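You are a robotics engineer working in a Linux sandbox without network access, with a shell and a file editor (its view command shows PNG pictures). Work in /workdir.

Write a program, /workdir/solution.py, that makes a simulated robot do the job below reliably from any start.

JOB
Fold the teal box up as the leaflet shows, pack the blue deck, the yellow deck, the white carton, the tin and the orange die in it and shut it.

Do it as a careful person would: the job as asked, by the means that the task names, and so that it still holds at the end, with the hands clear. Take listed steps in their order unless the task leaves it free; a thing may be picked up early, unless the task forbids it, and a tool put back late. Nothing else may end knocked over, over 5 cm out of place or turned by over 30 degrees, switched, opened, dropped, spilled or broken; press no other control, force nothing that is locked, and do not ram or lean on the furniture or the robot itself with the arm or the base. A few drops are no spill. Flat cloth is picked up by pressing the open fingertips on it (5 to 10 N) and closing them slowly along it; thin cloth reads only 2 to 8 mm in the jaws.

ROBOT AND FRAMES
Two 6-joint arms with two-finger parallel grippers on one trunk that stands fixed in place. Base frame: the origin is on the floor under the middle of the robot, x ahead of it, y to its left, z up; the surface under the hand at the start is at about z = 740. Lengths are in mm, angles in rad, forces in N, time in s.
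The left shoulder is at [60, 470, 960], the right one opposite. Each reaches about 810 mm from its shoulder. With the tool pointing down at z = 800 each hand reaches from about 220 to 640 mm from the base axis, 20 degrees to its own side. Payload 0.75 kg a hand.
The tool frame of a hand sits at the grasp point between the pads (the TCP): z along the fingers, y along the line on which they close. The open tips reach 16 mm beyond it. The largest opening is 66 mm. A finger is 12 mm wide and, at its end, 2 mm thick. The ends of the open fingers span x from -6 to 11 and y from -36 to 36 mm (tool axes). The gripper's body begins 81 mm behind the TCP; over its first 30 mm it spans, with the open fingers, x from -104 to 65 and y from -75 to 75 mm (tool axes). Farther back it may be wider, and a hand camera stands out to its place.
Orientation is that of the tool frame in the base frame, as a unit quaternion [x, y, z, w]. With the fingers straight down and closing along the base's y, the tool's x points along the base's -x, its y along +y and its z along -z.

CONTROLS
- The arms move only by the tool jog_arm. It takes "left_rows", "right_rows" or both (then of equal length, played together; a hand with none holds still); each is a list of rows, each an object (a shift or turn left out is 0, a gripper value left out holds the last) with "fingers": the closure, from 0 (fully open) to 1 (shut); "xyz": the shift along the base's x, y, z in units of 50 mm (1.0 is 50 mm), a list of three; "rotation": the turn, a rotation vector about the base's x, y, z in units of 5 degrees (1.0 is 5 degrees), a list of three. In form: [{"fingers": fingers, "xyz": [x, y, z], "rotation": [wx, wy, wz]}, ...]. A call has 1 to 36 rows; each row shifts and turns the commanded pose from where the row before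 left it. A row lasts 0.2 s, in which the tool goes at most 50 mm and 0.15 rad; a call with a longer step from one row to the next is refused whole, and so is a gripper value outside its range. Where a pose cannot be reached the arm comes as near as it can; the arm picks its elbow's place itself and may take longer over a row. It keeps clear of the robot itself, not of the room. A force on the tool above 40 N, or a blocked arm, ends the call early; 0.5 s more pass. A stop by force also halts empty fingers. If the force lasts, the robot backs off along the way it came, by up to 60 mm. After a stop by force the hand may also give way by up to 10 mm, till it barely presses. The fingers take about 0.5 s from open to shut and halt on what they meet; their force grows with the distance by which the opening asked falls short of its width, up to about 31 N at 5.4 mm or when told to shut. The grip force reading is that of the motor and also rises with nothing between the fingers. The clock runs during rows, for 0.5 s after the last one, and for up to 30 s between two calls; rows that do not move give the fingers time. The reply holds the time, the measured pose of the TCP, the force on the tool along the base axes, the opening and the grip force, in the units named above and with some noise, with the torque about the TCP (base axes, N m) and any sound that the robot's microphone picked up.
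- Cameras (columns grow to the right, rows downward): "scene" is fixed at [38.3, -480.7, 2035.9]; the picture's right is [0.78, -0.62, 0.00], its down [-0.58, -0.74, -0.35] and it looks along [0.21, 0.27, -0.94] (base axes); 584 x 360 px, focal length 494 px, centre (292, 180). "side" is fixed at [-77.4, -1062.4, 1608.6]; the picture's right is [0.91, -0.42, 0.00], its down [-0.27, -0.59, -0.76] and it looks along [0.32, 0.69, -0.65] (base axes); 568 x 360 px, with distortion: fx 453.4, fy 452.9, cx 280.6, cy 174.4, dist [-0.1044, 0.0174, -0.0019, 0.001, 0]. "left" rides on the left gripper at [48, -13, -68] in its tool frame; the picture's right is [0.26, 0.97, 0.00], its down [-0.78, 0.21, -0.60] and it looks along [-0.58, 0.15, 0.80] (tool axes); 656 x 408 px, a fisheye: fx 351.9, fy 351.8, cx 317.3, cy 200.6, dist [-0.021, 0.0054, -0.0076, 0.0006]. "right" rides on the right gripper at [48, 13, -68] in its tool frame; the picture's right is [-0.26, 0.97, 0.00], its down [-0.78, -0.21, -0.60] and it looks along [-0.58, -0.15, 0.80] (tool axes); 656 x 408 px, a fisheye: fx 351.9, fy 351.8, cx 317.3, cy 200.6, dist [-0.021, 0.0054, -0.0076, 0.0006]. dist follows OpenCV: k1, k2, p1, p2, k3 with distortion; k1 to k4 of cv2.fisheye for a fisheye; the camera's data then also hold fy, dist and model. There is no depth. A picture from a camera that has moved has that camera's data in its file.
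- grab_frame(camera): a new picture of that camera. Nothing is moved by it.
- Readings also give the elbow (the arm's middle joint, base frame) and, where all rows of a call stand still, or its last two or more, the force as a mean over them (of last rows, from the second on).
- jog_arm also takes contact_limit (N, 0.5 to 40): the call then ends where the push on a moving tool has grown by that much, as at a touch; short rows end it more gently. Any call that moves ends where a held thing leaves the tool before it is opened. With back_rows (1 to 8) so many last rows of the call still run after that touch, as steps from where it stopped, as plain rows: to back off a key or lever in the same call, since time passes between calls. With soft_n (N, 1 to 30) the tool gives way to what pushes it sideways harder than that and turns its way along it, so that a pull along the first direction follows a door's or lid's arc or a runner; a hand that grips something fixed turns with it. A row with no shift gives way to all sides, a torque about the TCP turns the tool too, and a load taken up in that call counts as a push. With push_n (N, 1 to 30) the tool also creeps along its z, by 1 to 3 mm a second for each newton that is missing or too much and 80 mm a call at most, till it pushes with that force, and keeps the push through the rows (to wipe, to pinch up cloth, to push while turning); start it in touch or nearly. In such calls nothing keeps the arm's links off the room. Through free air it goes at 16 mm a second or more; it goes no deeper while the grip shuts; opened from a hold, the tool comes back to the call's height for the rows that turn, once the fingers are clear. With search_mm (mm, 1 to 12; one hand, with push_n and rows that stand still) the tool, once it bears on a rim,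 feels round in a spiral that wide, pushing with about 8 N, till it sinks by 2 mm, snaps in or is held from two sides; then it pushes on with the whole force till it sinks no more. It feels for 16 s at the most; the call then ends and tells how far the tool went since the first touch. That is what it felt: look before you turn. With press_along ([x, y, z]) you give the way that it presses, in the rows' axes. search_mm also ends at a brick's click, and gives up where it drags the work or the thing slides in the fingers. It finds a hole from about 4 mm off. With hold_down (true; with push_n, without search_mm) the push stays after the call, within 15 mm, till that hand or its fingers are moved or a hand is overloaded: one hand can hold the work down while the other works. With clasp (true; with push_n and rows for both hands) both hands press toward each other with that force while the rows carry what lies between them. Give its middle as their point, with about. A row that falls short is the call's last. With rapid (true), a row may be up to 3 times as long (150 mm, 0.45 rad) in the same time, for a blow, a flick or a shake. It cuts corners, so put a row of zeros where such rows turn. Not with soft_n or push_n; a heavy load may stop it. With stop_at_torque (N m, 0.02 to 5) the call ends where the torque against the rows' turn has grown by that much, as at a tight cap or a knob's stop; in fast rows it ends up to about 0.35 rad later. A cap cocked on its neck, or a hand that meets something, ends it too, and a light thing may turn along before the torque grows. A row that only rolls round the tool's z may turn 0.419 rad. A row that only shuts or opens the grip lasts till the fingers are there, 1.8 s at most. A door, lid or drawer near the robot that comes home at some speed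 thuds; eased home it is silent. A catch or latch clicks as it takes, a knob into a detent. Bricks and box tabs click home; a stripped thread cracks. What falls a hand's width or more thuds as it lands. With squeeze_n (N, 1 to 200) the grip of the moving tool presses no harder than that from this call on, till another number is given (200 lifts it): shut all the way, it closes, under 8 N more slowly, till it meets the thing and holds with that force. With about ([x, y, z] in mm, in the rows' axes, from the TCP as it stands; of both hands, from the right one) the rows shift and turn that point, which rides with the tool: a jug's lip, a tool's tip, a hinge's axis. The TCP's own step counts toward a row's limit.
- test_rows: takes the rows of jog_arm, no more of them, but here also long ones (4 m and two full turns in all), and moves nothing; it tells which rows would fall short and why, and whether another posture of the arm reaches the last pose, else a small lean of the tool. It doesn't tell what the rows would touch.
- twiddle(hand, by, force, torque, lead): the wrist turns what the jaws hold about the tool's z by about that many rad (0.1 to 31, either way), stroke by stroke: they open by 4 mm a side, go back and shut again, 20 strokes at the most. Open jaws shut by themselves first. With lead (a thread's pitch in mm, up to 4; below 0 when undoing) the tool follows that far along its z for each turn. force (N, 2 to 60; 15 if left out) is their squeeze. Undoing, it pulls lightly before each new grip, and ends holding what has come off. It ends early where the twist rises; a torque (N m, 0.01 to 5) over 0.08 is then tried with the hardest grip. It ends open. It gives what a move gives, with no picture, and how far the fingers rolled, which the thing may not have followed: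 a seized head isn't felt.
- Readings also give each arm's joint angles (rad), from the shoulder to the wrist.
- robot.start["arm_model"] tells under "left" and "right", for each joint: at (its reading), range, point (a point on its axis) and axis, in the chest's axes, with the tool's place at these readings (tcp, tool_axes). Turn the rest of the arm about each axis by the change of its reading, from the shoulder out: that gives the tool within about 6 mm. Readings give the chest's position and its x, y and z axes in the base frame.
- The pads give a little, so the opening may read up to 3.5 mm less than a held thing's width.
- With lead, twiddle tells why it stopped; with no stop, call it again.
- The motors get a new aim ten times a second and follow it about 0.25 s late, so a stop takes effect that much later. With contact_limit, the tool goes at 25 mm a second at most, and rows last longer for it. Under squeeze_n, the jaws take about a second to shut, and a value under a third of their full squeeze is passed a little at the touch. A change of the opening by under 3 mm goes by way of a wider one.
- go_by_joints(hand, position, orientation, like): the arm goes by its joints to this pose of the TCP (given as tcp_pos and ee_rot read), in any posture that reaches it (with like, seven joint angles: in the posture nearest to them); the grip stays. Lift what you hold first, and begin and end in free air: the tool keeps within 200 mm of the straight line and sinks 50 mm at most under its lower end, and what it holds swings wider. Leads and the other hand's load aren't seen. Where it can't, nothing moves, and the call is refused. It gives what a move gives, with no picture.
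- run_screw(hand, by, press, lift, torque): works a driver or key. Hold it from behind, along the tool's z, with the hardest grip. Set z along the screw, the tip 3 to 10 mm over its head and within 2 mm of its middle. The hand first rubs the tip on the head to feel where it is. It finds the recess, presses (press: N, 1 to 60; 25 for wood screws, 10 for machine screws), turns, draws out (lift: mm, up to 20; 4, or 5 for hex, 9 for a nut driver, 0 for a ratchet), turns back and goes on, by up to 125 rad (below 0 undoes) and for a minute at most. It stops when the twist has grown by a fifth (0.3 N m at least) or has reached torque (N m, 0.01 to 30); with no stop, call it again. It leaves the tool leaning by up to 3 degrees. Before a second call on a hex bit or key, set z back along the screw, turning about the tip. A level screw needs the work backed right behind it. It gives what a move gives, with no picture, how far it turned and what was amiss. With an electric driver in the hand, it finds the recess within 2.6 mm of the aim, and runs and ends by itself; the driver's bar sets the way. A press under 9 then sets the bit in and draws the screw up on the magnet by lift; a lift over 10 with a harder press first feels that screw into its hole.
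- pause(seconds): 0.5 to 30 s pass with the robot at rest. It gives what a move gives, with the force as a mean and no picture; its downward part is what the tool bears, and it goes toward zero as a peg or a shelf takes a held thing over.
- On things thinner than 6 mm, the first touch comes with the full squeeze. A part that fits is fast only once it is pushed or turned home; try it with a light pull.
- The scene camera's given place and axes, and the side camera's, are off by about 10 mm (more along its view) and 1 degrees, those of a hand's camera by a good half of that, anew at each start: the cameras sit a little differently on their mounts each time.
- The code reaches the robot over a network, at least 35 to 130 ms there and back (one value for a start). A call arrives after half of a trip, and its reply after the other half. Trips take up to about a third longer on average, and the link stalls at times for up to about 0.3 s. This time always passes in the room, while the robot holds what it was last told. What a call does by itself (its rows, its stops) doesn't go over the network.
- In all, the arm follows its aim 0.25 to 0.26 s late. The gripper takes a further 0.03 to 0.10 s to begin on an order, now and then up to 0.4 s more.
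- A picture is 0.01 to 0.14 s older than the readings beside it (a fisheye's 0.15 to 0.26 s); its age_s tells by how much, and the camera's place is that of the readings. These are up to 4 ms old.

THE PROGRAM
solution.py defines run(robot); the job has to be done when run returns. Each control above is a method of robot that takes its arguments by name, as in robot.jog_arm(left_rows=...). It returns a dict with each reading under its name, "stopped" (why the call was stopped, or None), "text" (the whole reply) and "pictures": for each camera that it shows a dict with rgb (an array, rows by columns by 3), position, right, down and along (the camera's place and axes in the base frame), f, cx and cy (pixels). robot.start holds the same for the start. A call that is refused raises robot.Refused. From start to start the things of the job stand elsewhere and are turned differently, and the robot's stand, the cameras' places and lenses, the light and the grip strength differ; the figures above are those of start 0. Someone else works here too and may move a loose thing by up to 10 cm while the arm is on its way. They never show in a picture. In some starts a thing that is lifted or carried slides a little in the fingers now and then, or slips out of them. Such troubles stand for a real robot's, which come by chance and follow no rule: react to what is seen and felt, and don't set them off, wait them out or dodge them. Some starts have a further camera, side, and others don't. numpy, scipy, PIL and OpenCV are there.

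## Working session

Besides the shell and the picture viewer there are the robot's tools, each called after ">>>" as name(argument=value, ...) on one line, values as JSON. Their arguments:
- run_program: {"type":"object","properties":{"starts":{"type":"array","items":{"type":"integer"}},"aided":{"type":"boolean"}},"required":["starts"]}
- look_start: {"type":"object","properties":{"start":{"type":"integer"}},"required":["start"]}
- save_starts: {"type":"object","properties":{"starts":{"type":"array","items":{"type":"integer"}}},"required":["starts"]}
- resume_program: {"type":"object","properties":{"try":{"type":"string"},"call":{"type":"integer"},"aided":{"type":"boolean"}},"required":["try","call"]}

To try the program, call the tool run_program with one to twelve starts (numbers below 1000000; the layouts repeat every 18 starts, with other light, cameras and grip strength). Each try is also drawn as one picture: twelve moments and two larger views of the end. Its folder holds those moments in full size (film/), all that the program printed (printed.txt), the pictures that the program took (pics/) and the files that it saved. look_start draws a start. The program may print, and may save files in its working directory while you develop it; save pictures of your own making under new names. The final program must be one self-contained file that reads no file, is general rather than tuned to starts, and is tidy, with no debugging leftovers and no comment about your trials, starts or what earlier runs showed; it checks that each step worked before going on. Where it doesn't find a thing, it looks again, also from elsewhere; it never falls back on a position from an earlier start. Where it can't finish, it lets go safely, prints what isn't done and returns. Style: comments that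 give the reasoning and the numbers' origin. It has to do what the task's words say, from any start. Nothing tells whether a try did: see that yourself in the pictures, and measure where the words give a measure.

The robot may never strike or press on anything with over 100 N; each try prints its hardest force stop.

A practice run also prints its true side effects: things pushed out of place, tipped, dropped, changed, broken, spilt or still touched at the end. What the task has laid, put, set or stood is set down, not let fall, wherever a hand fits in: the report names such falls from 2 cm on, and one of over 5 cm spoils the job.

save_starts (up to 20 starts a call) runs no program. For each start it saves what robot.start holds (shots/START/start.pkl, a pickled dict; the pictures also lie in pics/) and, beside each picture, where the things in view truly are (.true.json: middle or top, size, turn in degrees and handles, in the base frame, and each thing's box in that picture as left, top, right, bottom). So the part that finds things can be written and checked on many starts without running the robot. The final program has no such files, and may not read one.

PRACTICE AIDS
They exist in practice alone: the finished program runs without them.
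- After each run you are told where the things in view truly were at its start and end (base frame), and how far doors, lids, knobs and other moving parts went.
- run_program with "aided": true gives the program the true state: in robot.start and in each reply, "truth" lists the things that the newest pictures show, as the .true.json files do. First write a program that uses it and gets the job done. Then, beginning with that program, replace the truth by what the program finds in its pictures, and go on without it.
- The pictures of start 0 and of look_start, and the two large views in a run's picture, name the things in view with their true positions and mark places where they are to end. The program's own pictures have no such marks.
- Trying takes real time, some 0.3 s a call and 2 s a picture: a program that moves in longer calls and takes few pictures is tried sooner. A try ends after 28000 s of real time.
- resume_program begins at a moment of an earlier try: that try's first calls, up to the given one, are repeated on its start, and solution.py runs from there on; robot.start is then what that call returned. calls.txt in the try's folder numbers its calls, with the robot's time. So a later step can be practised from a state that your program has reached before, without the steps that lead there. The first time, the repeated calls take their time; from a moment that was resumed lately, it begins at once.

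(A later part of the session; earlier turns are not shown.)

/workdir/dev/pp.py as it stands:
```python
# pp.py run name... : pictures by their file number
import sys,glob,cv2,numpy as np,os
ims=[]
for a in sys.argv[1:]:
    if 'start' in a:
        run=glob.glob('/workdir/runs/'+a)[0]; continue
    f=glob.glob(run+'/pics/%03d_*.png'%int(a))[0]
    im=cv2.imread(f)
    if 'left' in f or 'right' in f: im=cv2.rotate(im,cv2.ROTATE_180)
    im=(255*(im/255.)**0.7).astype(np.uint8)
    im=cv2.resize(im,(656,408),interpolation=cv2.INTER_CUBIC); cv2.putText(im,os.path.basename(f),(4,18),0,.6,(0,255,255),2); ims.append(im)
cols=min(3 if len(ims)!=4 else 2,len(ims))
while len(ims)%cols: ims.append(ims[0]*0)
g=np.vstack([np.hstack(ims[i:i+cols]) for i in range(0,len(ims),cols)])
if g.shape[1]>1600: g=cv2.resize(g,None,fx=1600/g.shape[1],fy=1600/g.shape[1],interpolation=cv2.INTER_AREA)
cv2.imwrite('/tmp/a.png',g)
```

View /tmp/ends.png

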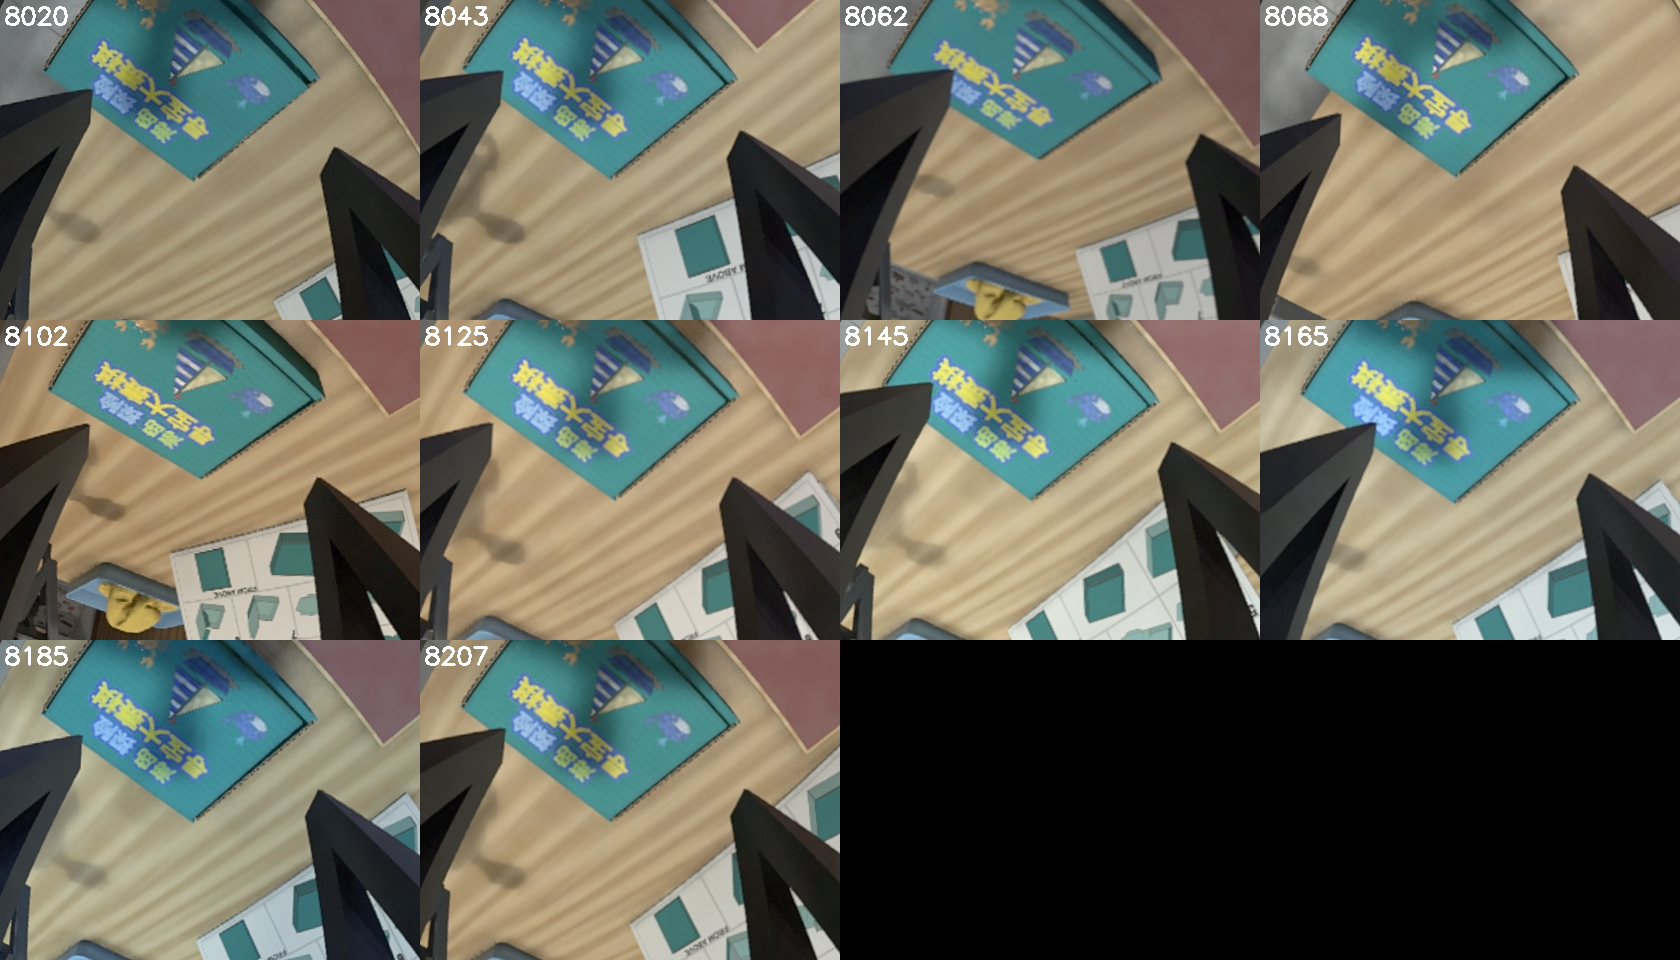

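View /workdir/runs/085_start8102/film.png

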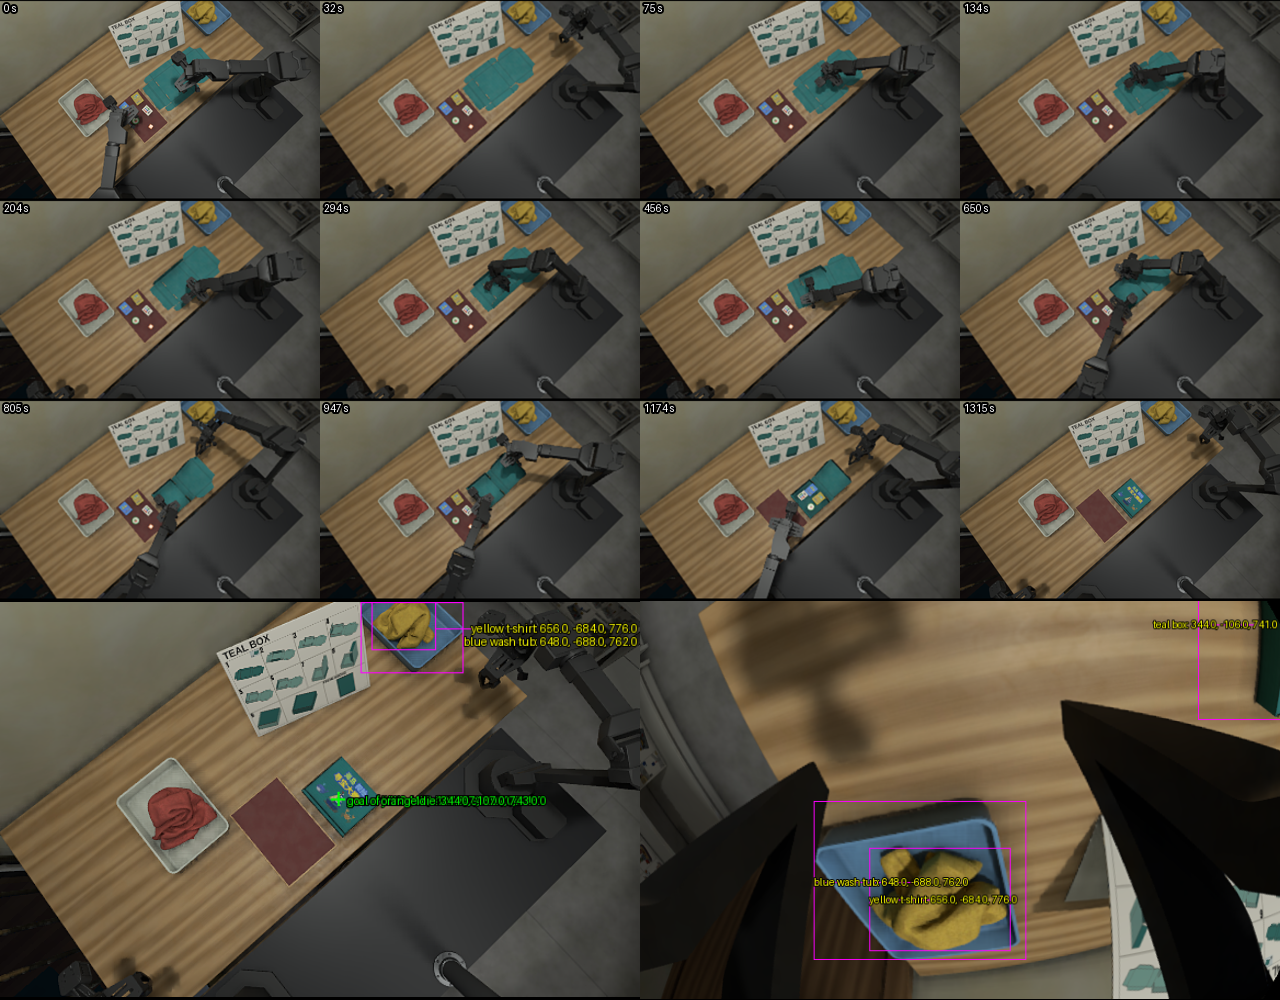

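```bash
cd /workdir; python3 dev/pp.py 085_start8102 383 388 391 394 398 407 410 416 447 460 472 475; cp /tmp/a.png /tmp/p1.png; python3 dev/pp.py 085_start8020 $(ls runs/085_start8020/pics | grep png | tail -6 | sed 's/_.*//'); cp /tmp/a.png /tmp/p2.png;  python3 dev/pp.py 085_start8102 477 486 499 502 444 438; cp /tmp/a.png /tmp/p3.png; cmp solution.py runs/085_start8020/solution.py && echo same; grep -n -i "open(\|pickle\|trial\|start [0-9]\|truth\|dbg" solution.py | head; awk 'length>120' solution.py | wc -l
```

```text
same
0
```

View /tmp/p1.png

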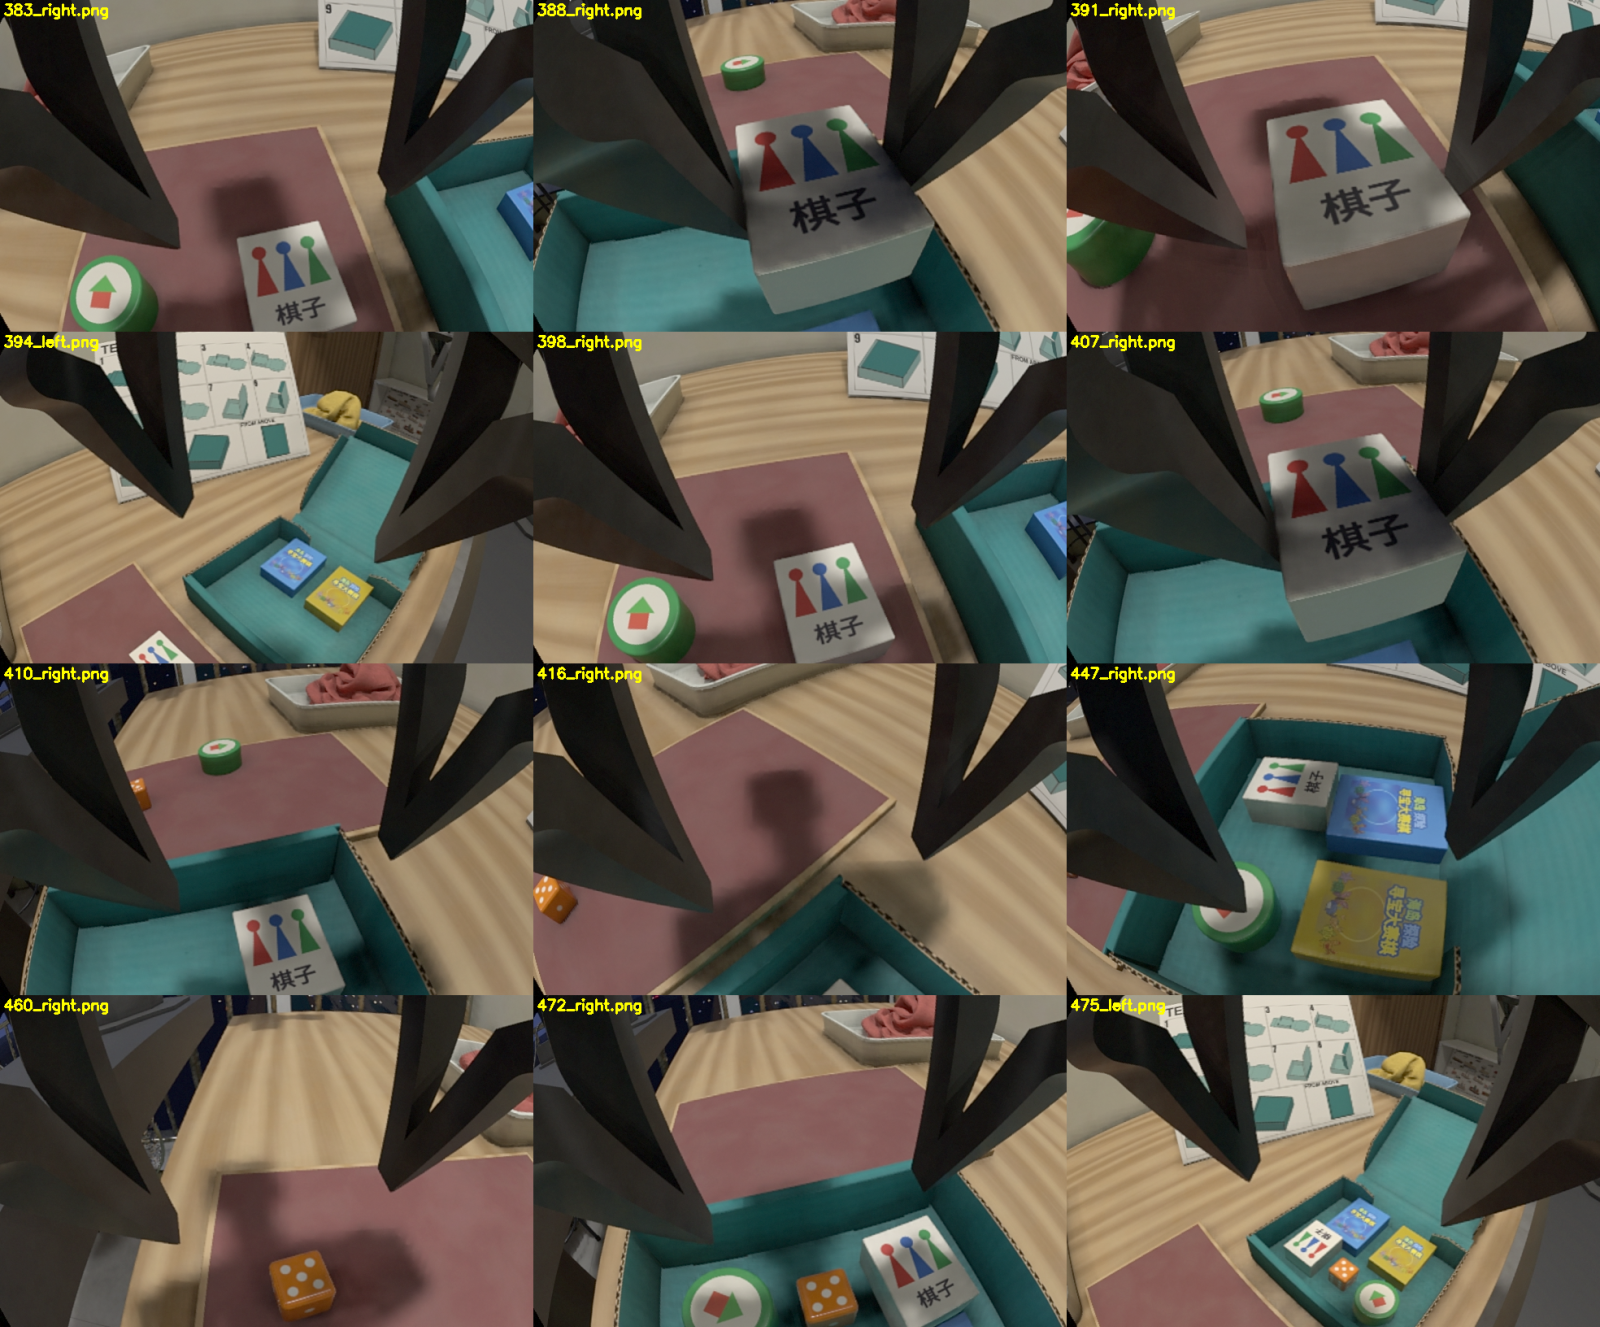

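View /tmp/p2.png

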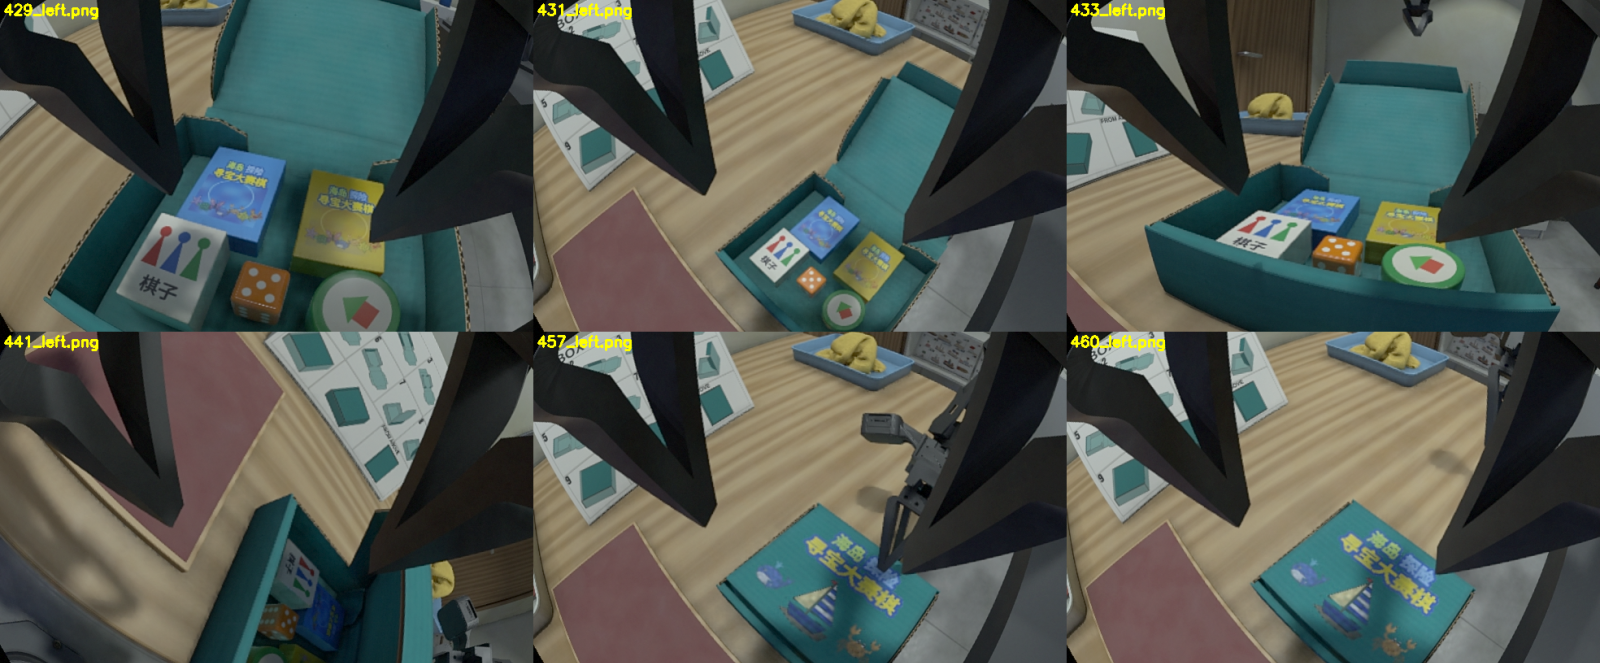

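View /tmp/p3.png

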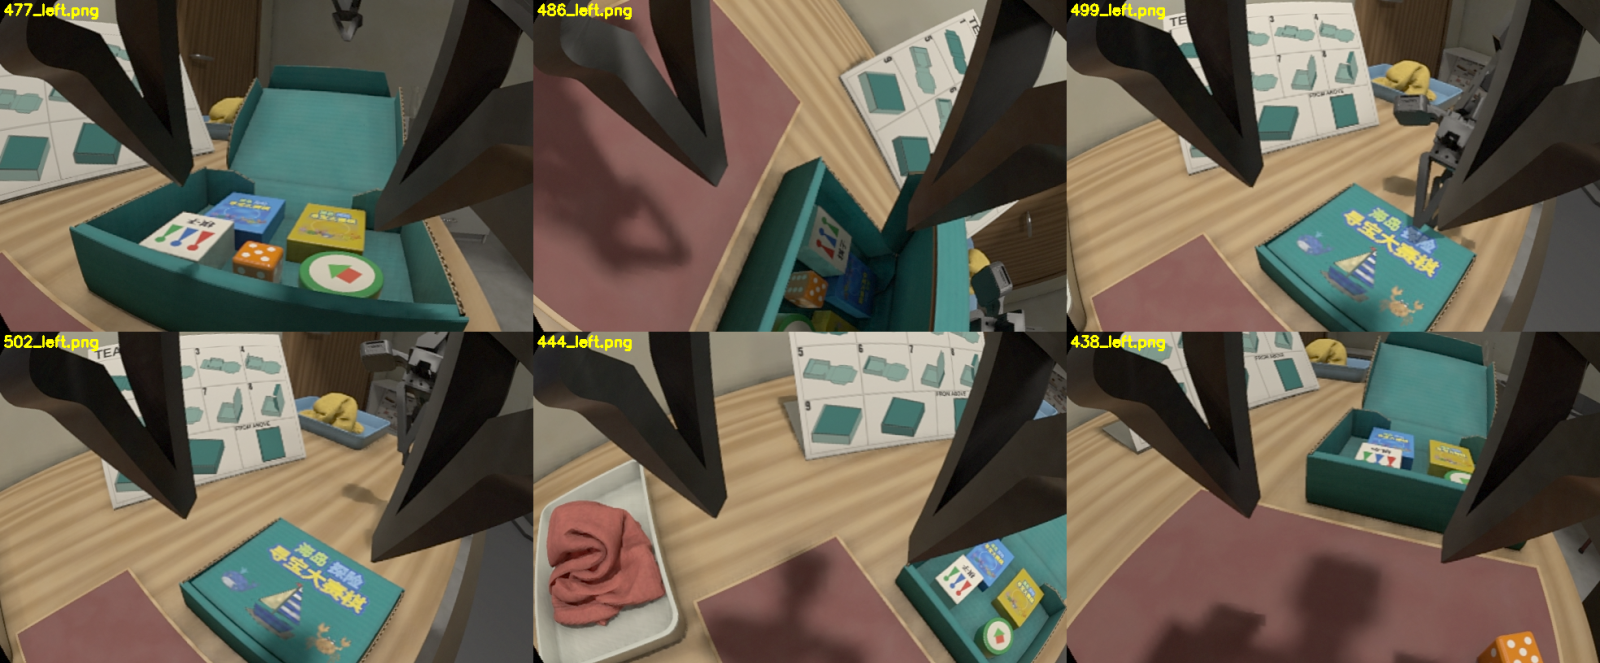

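```bash
cd /workdir; python3 dev/pp.py 085_start8125 152 178 202 215 233 265 381 400 419 433 505 575
```

```text
(no output)
```

View /tmp/a.png

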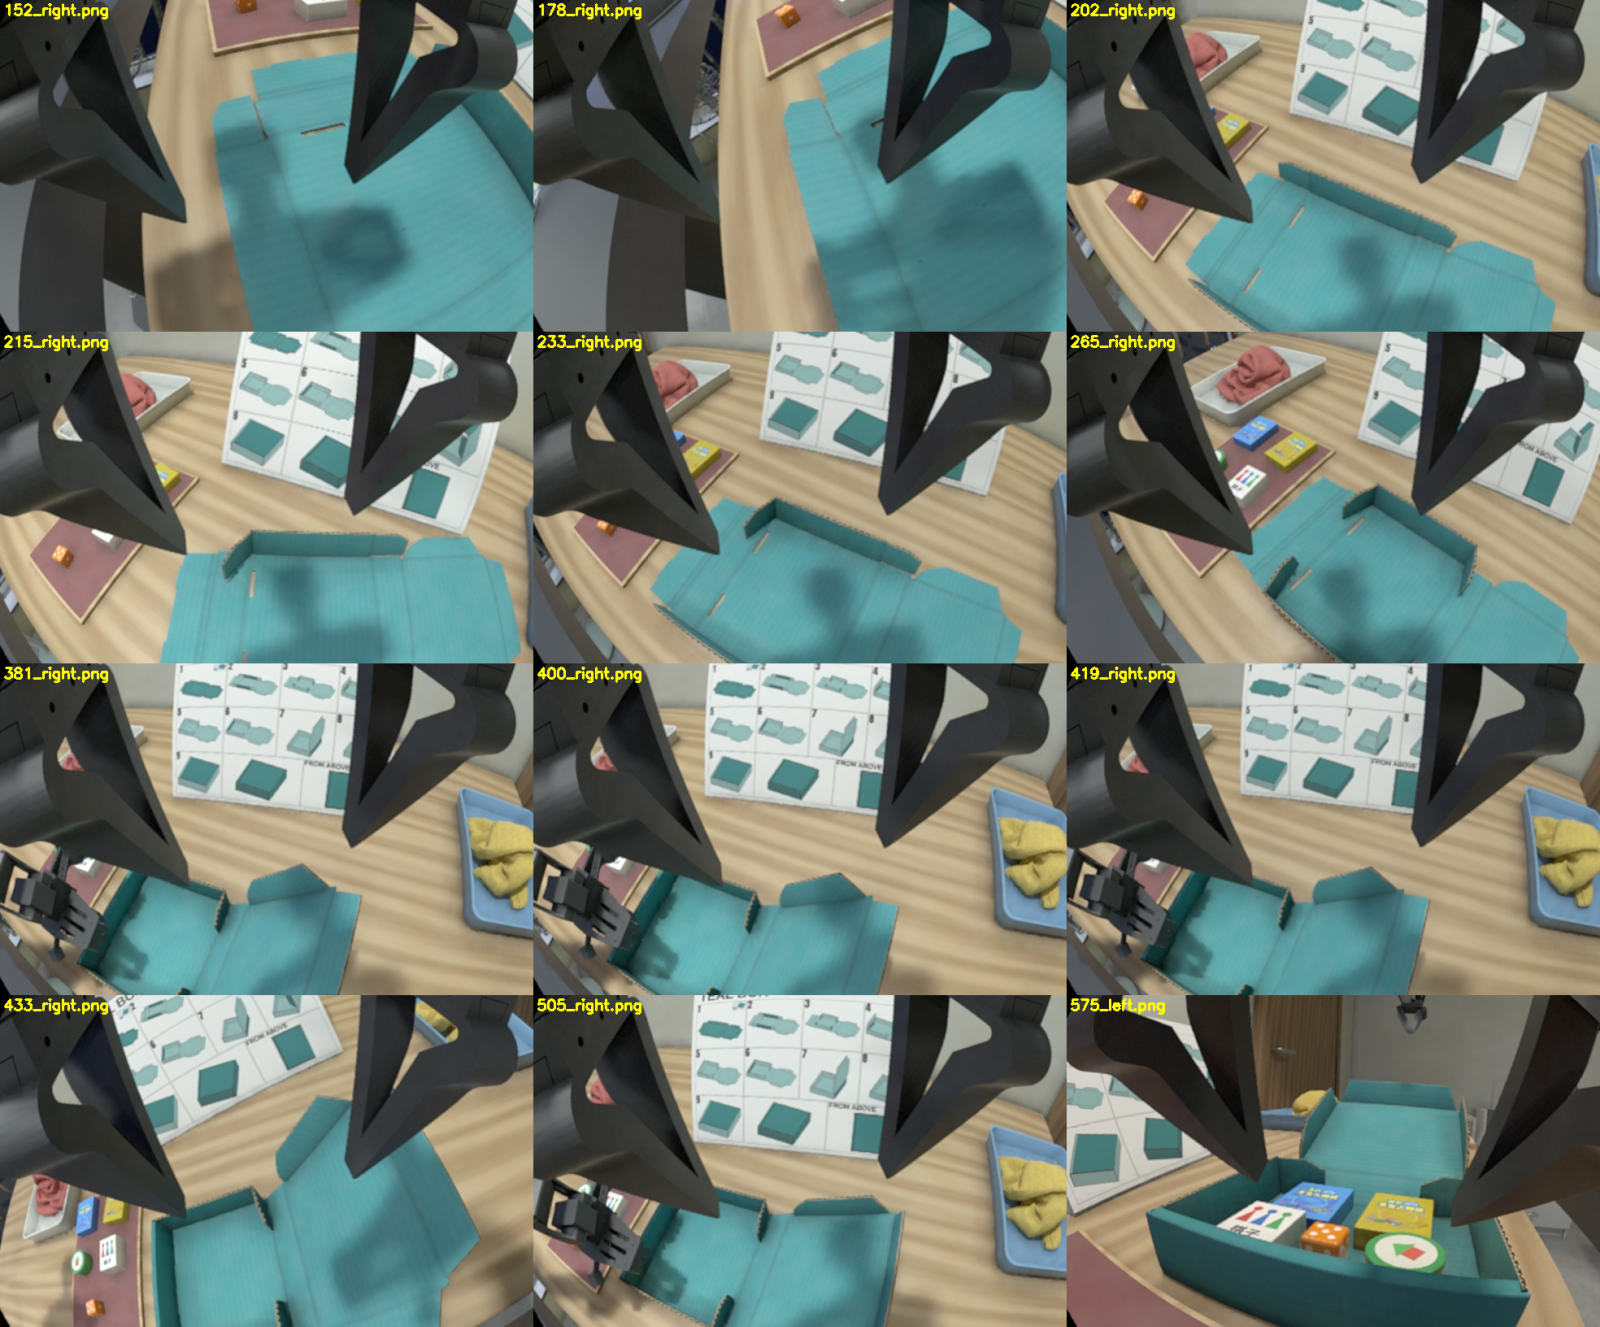

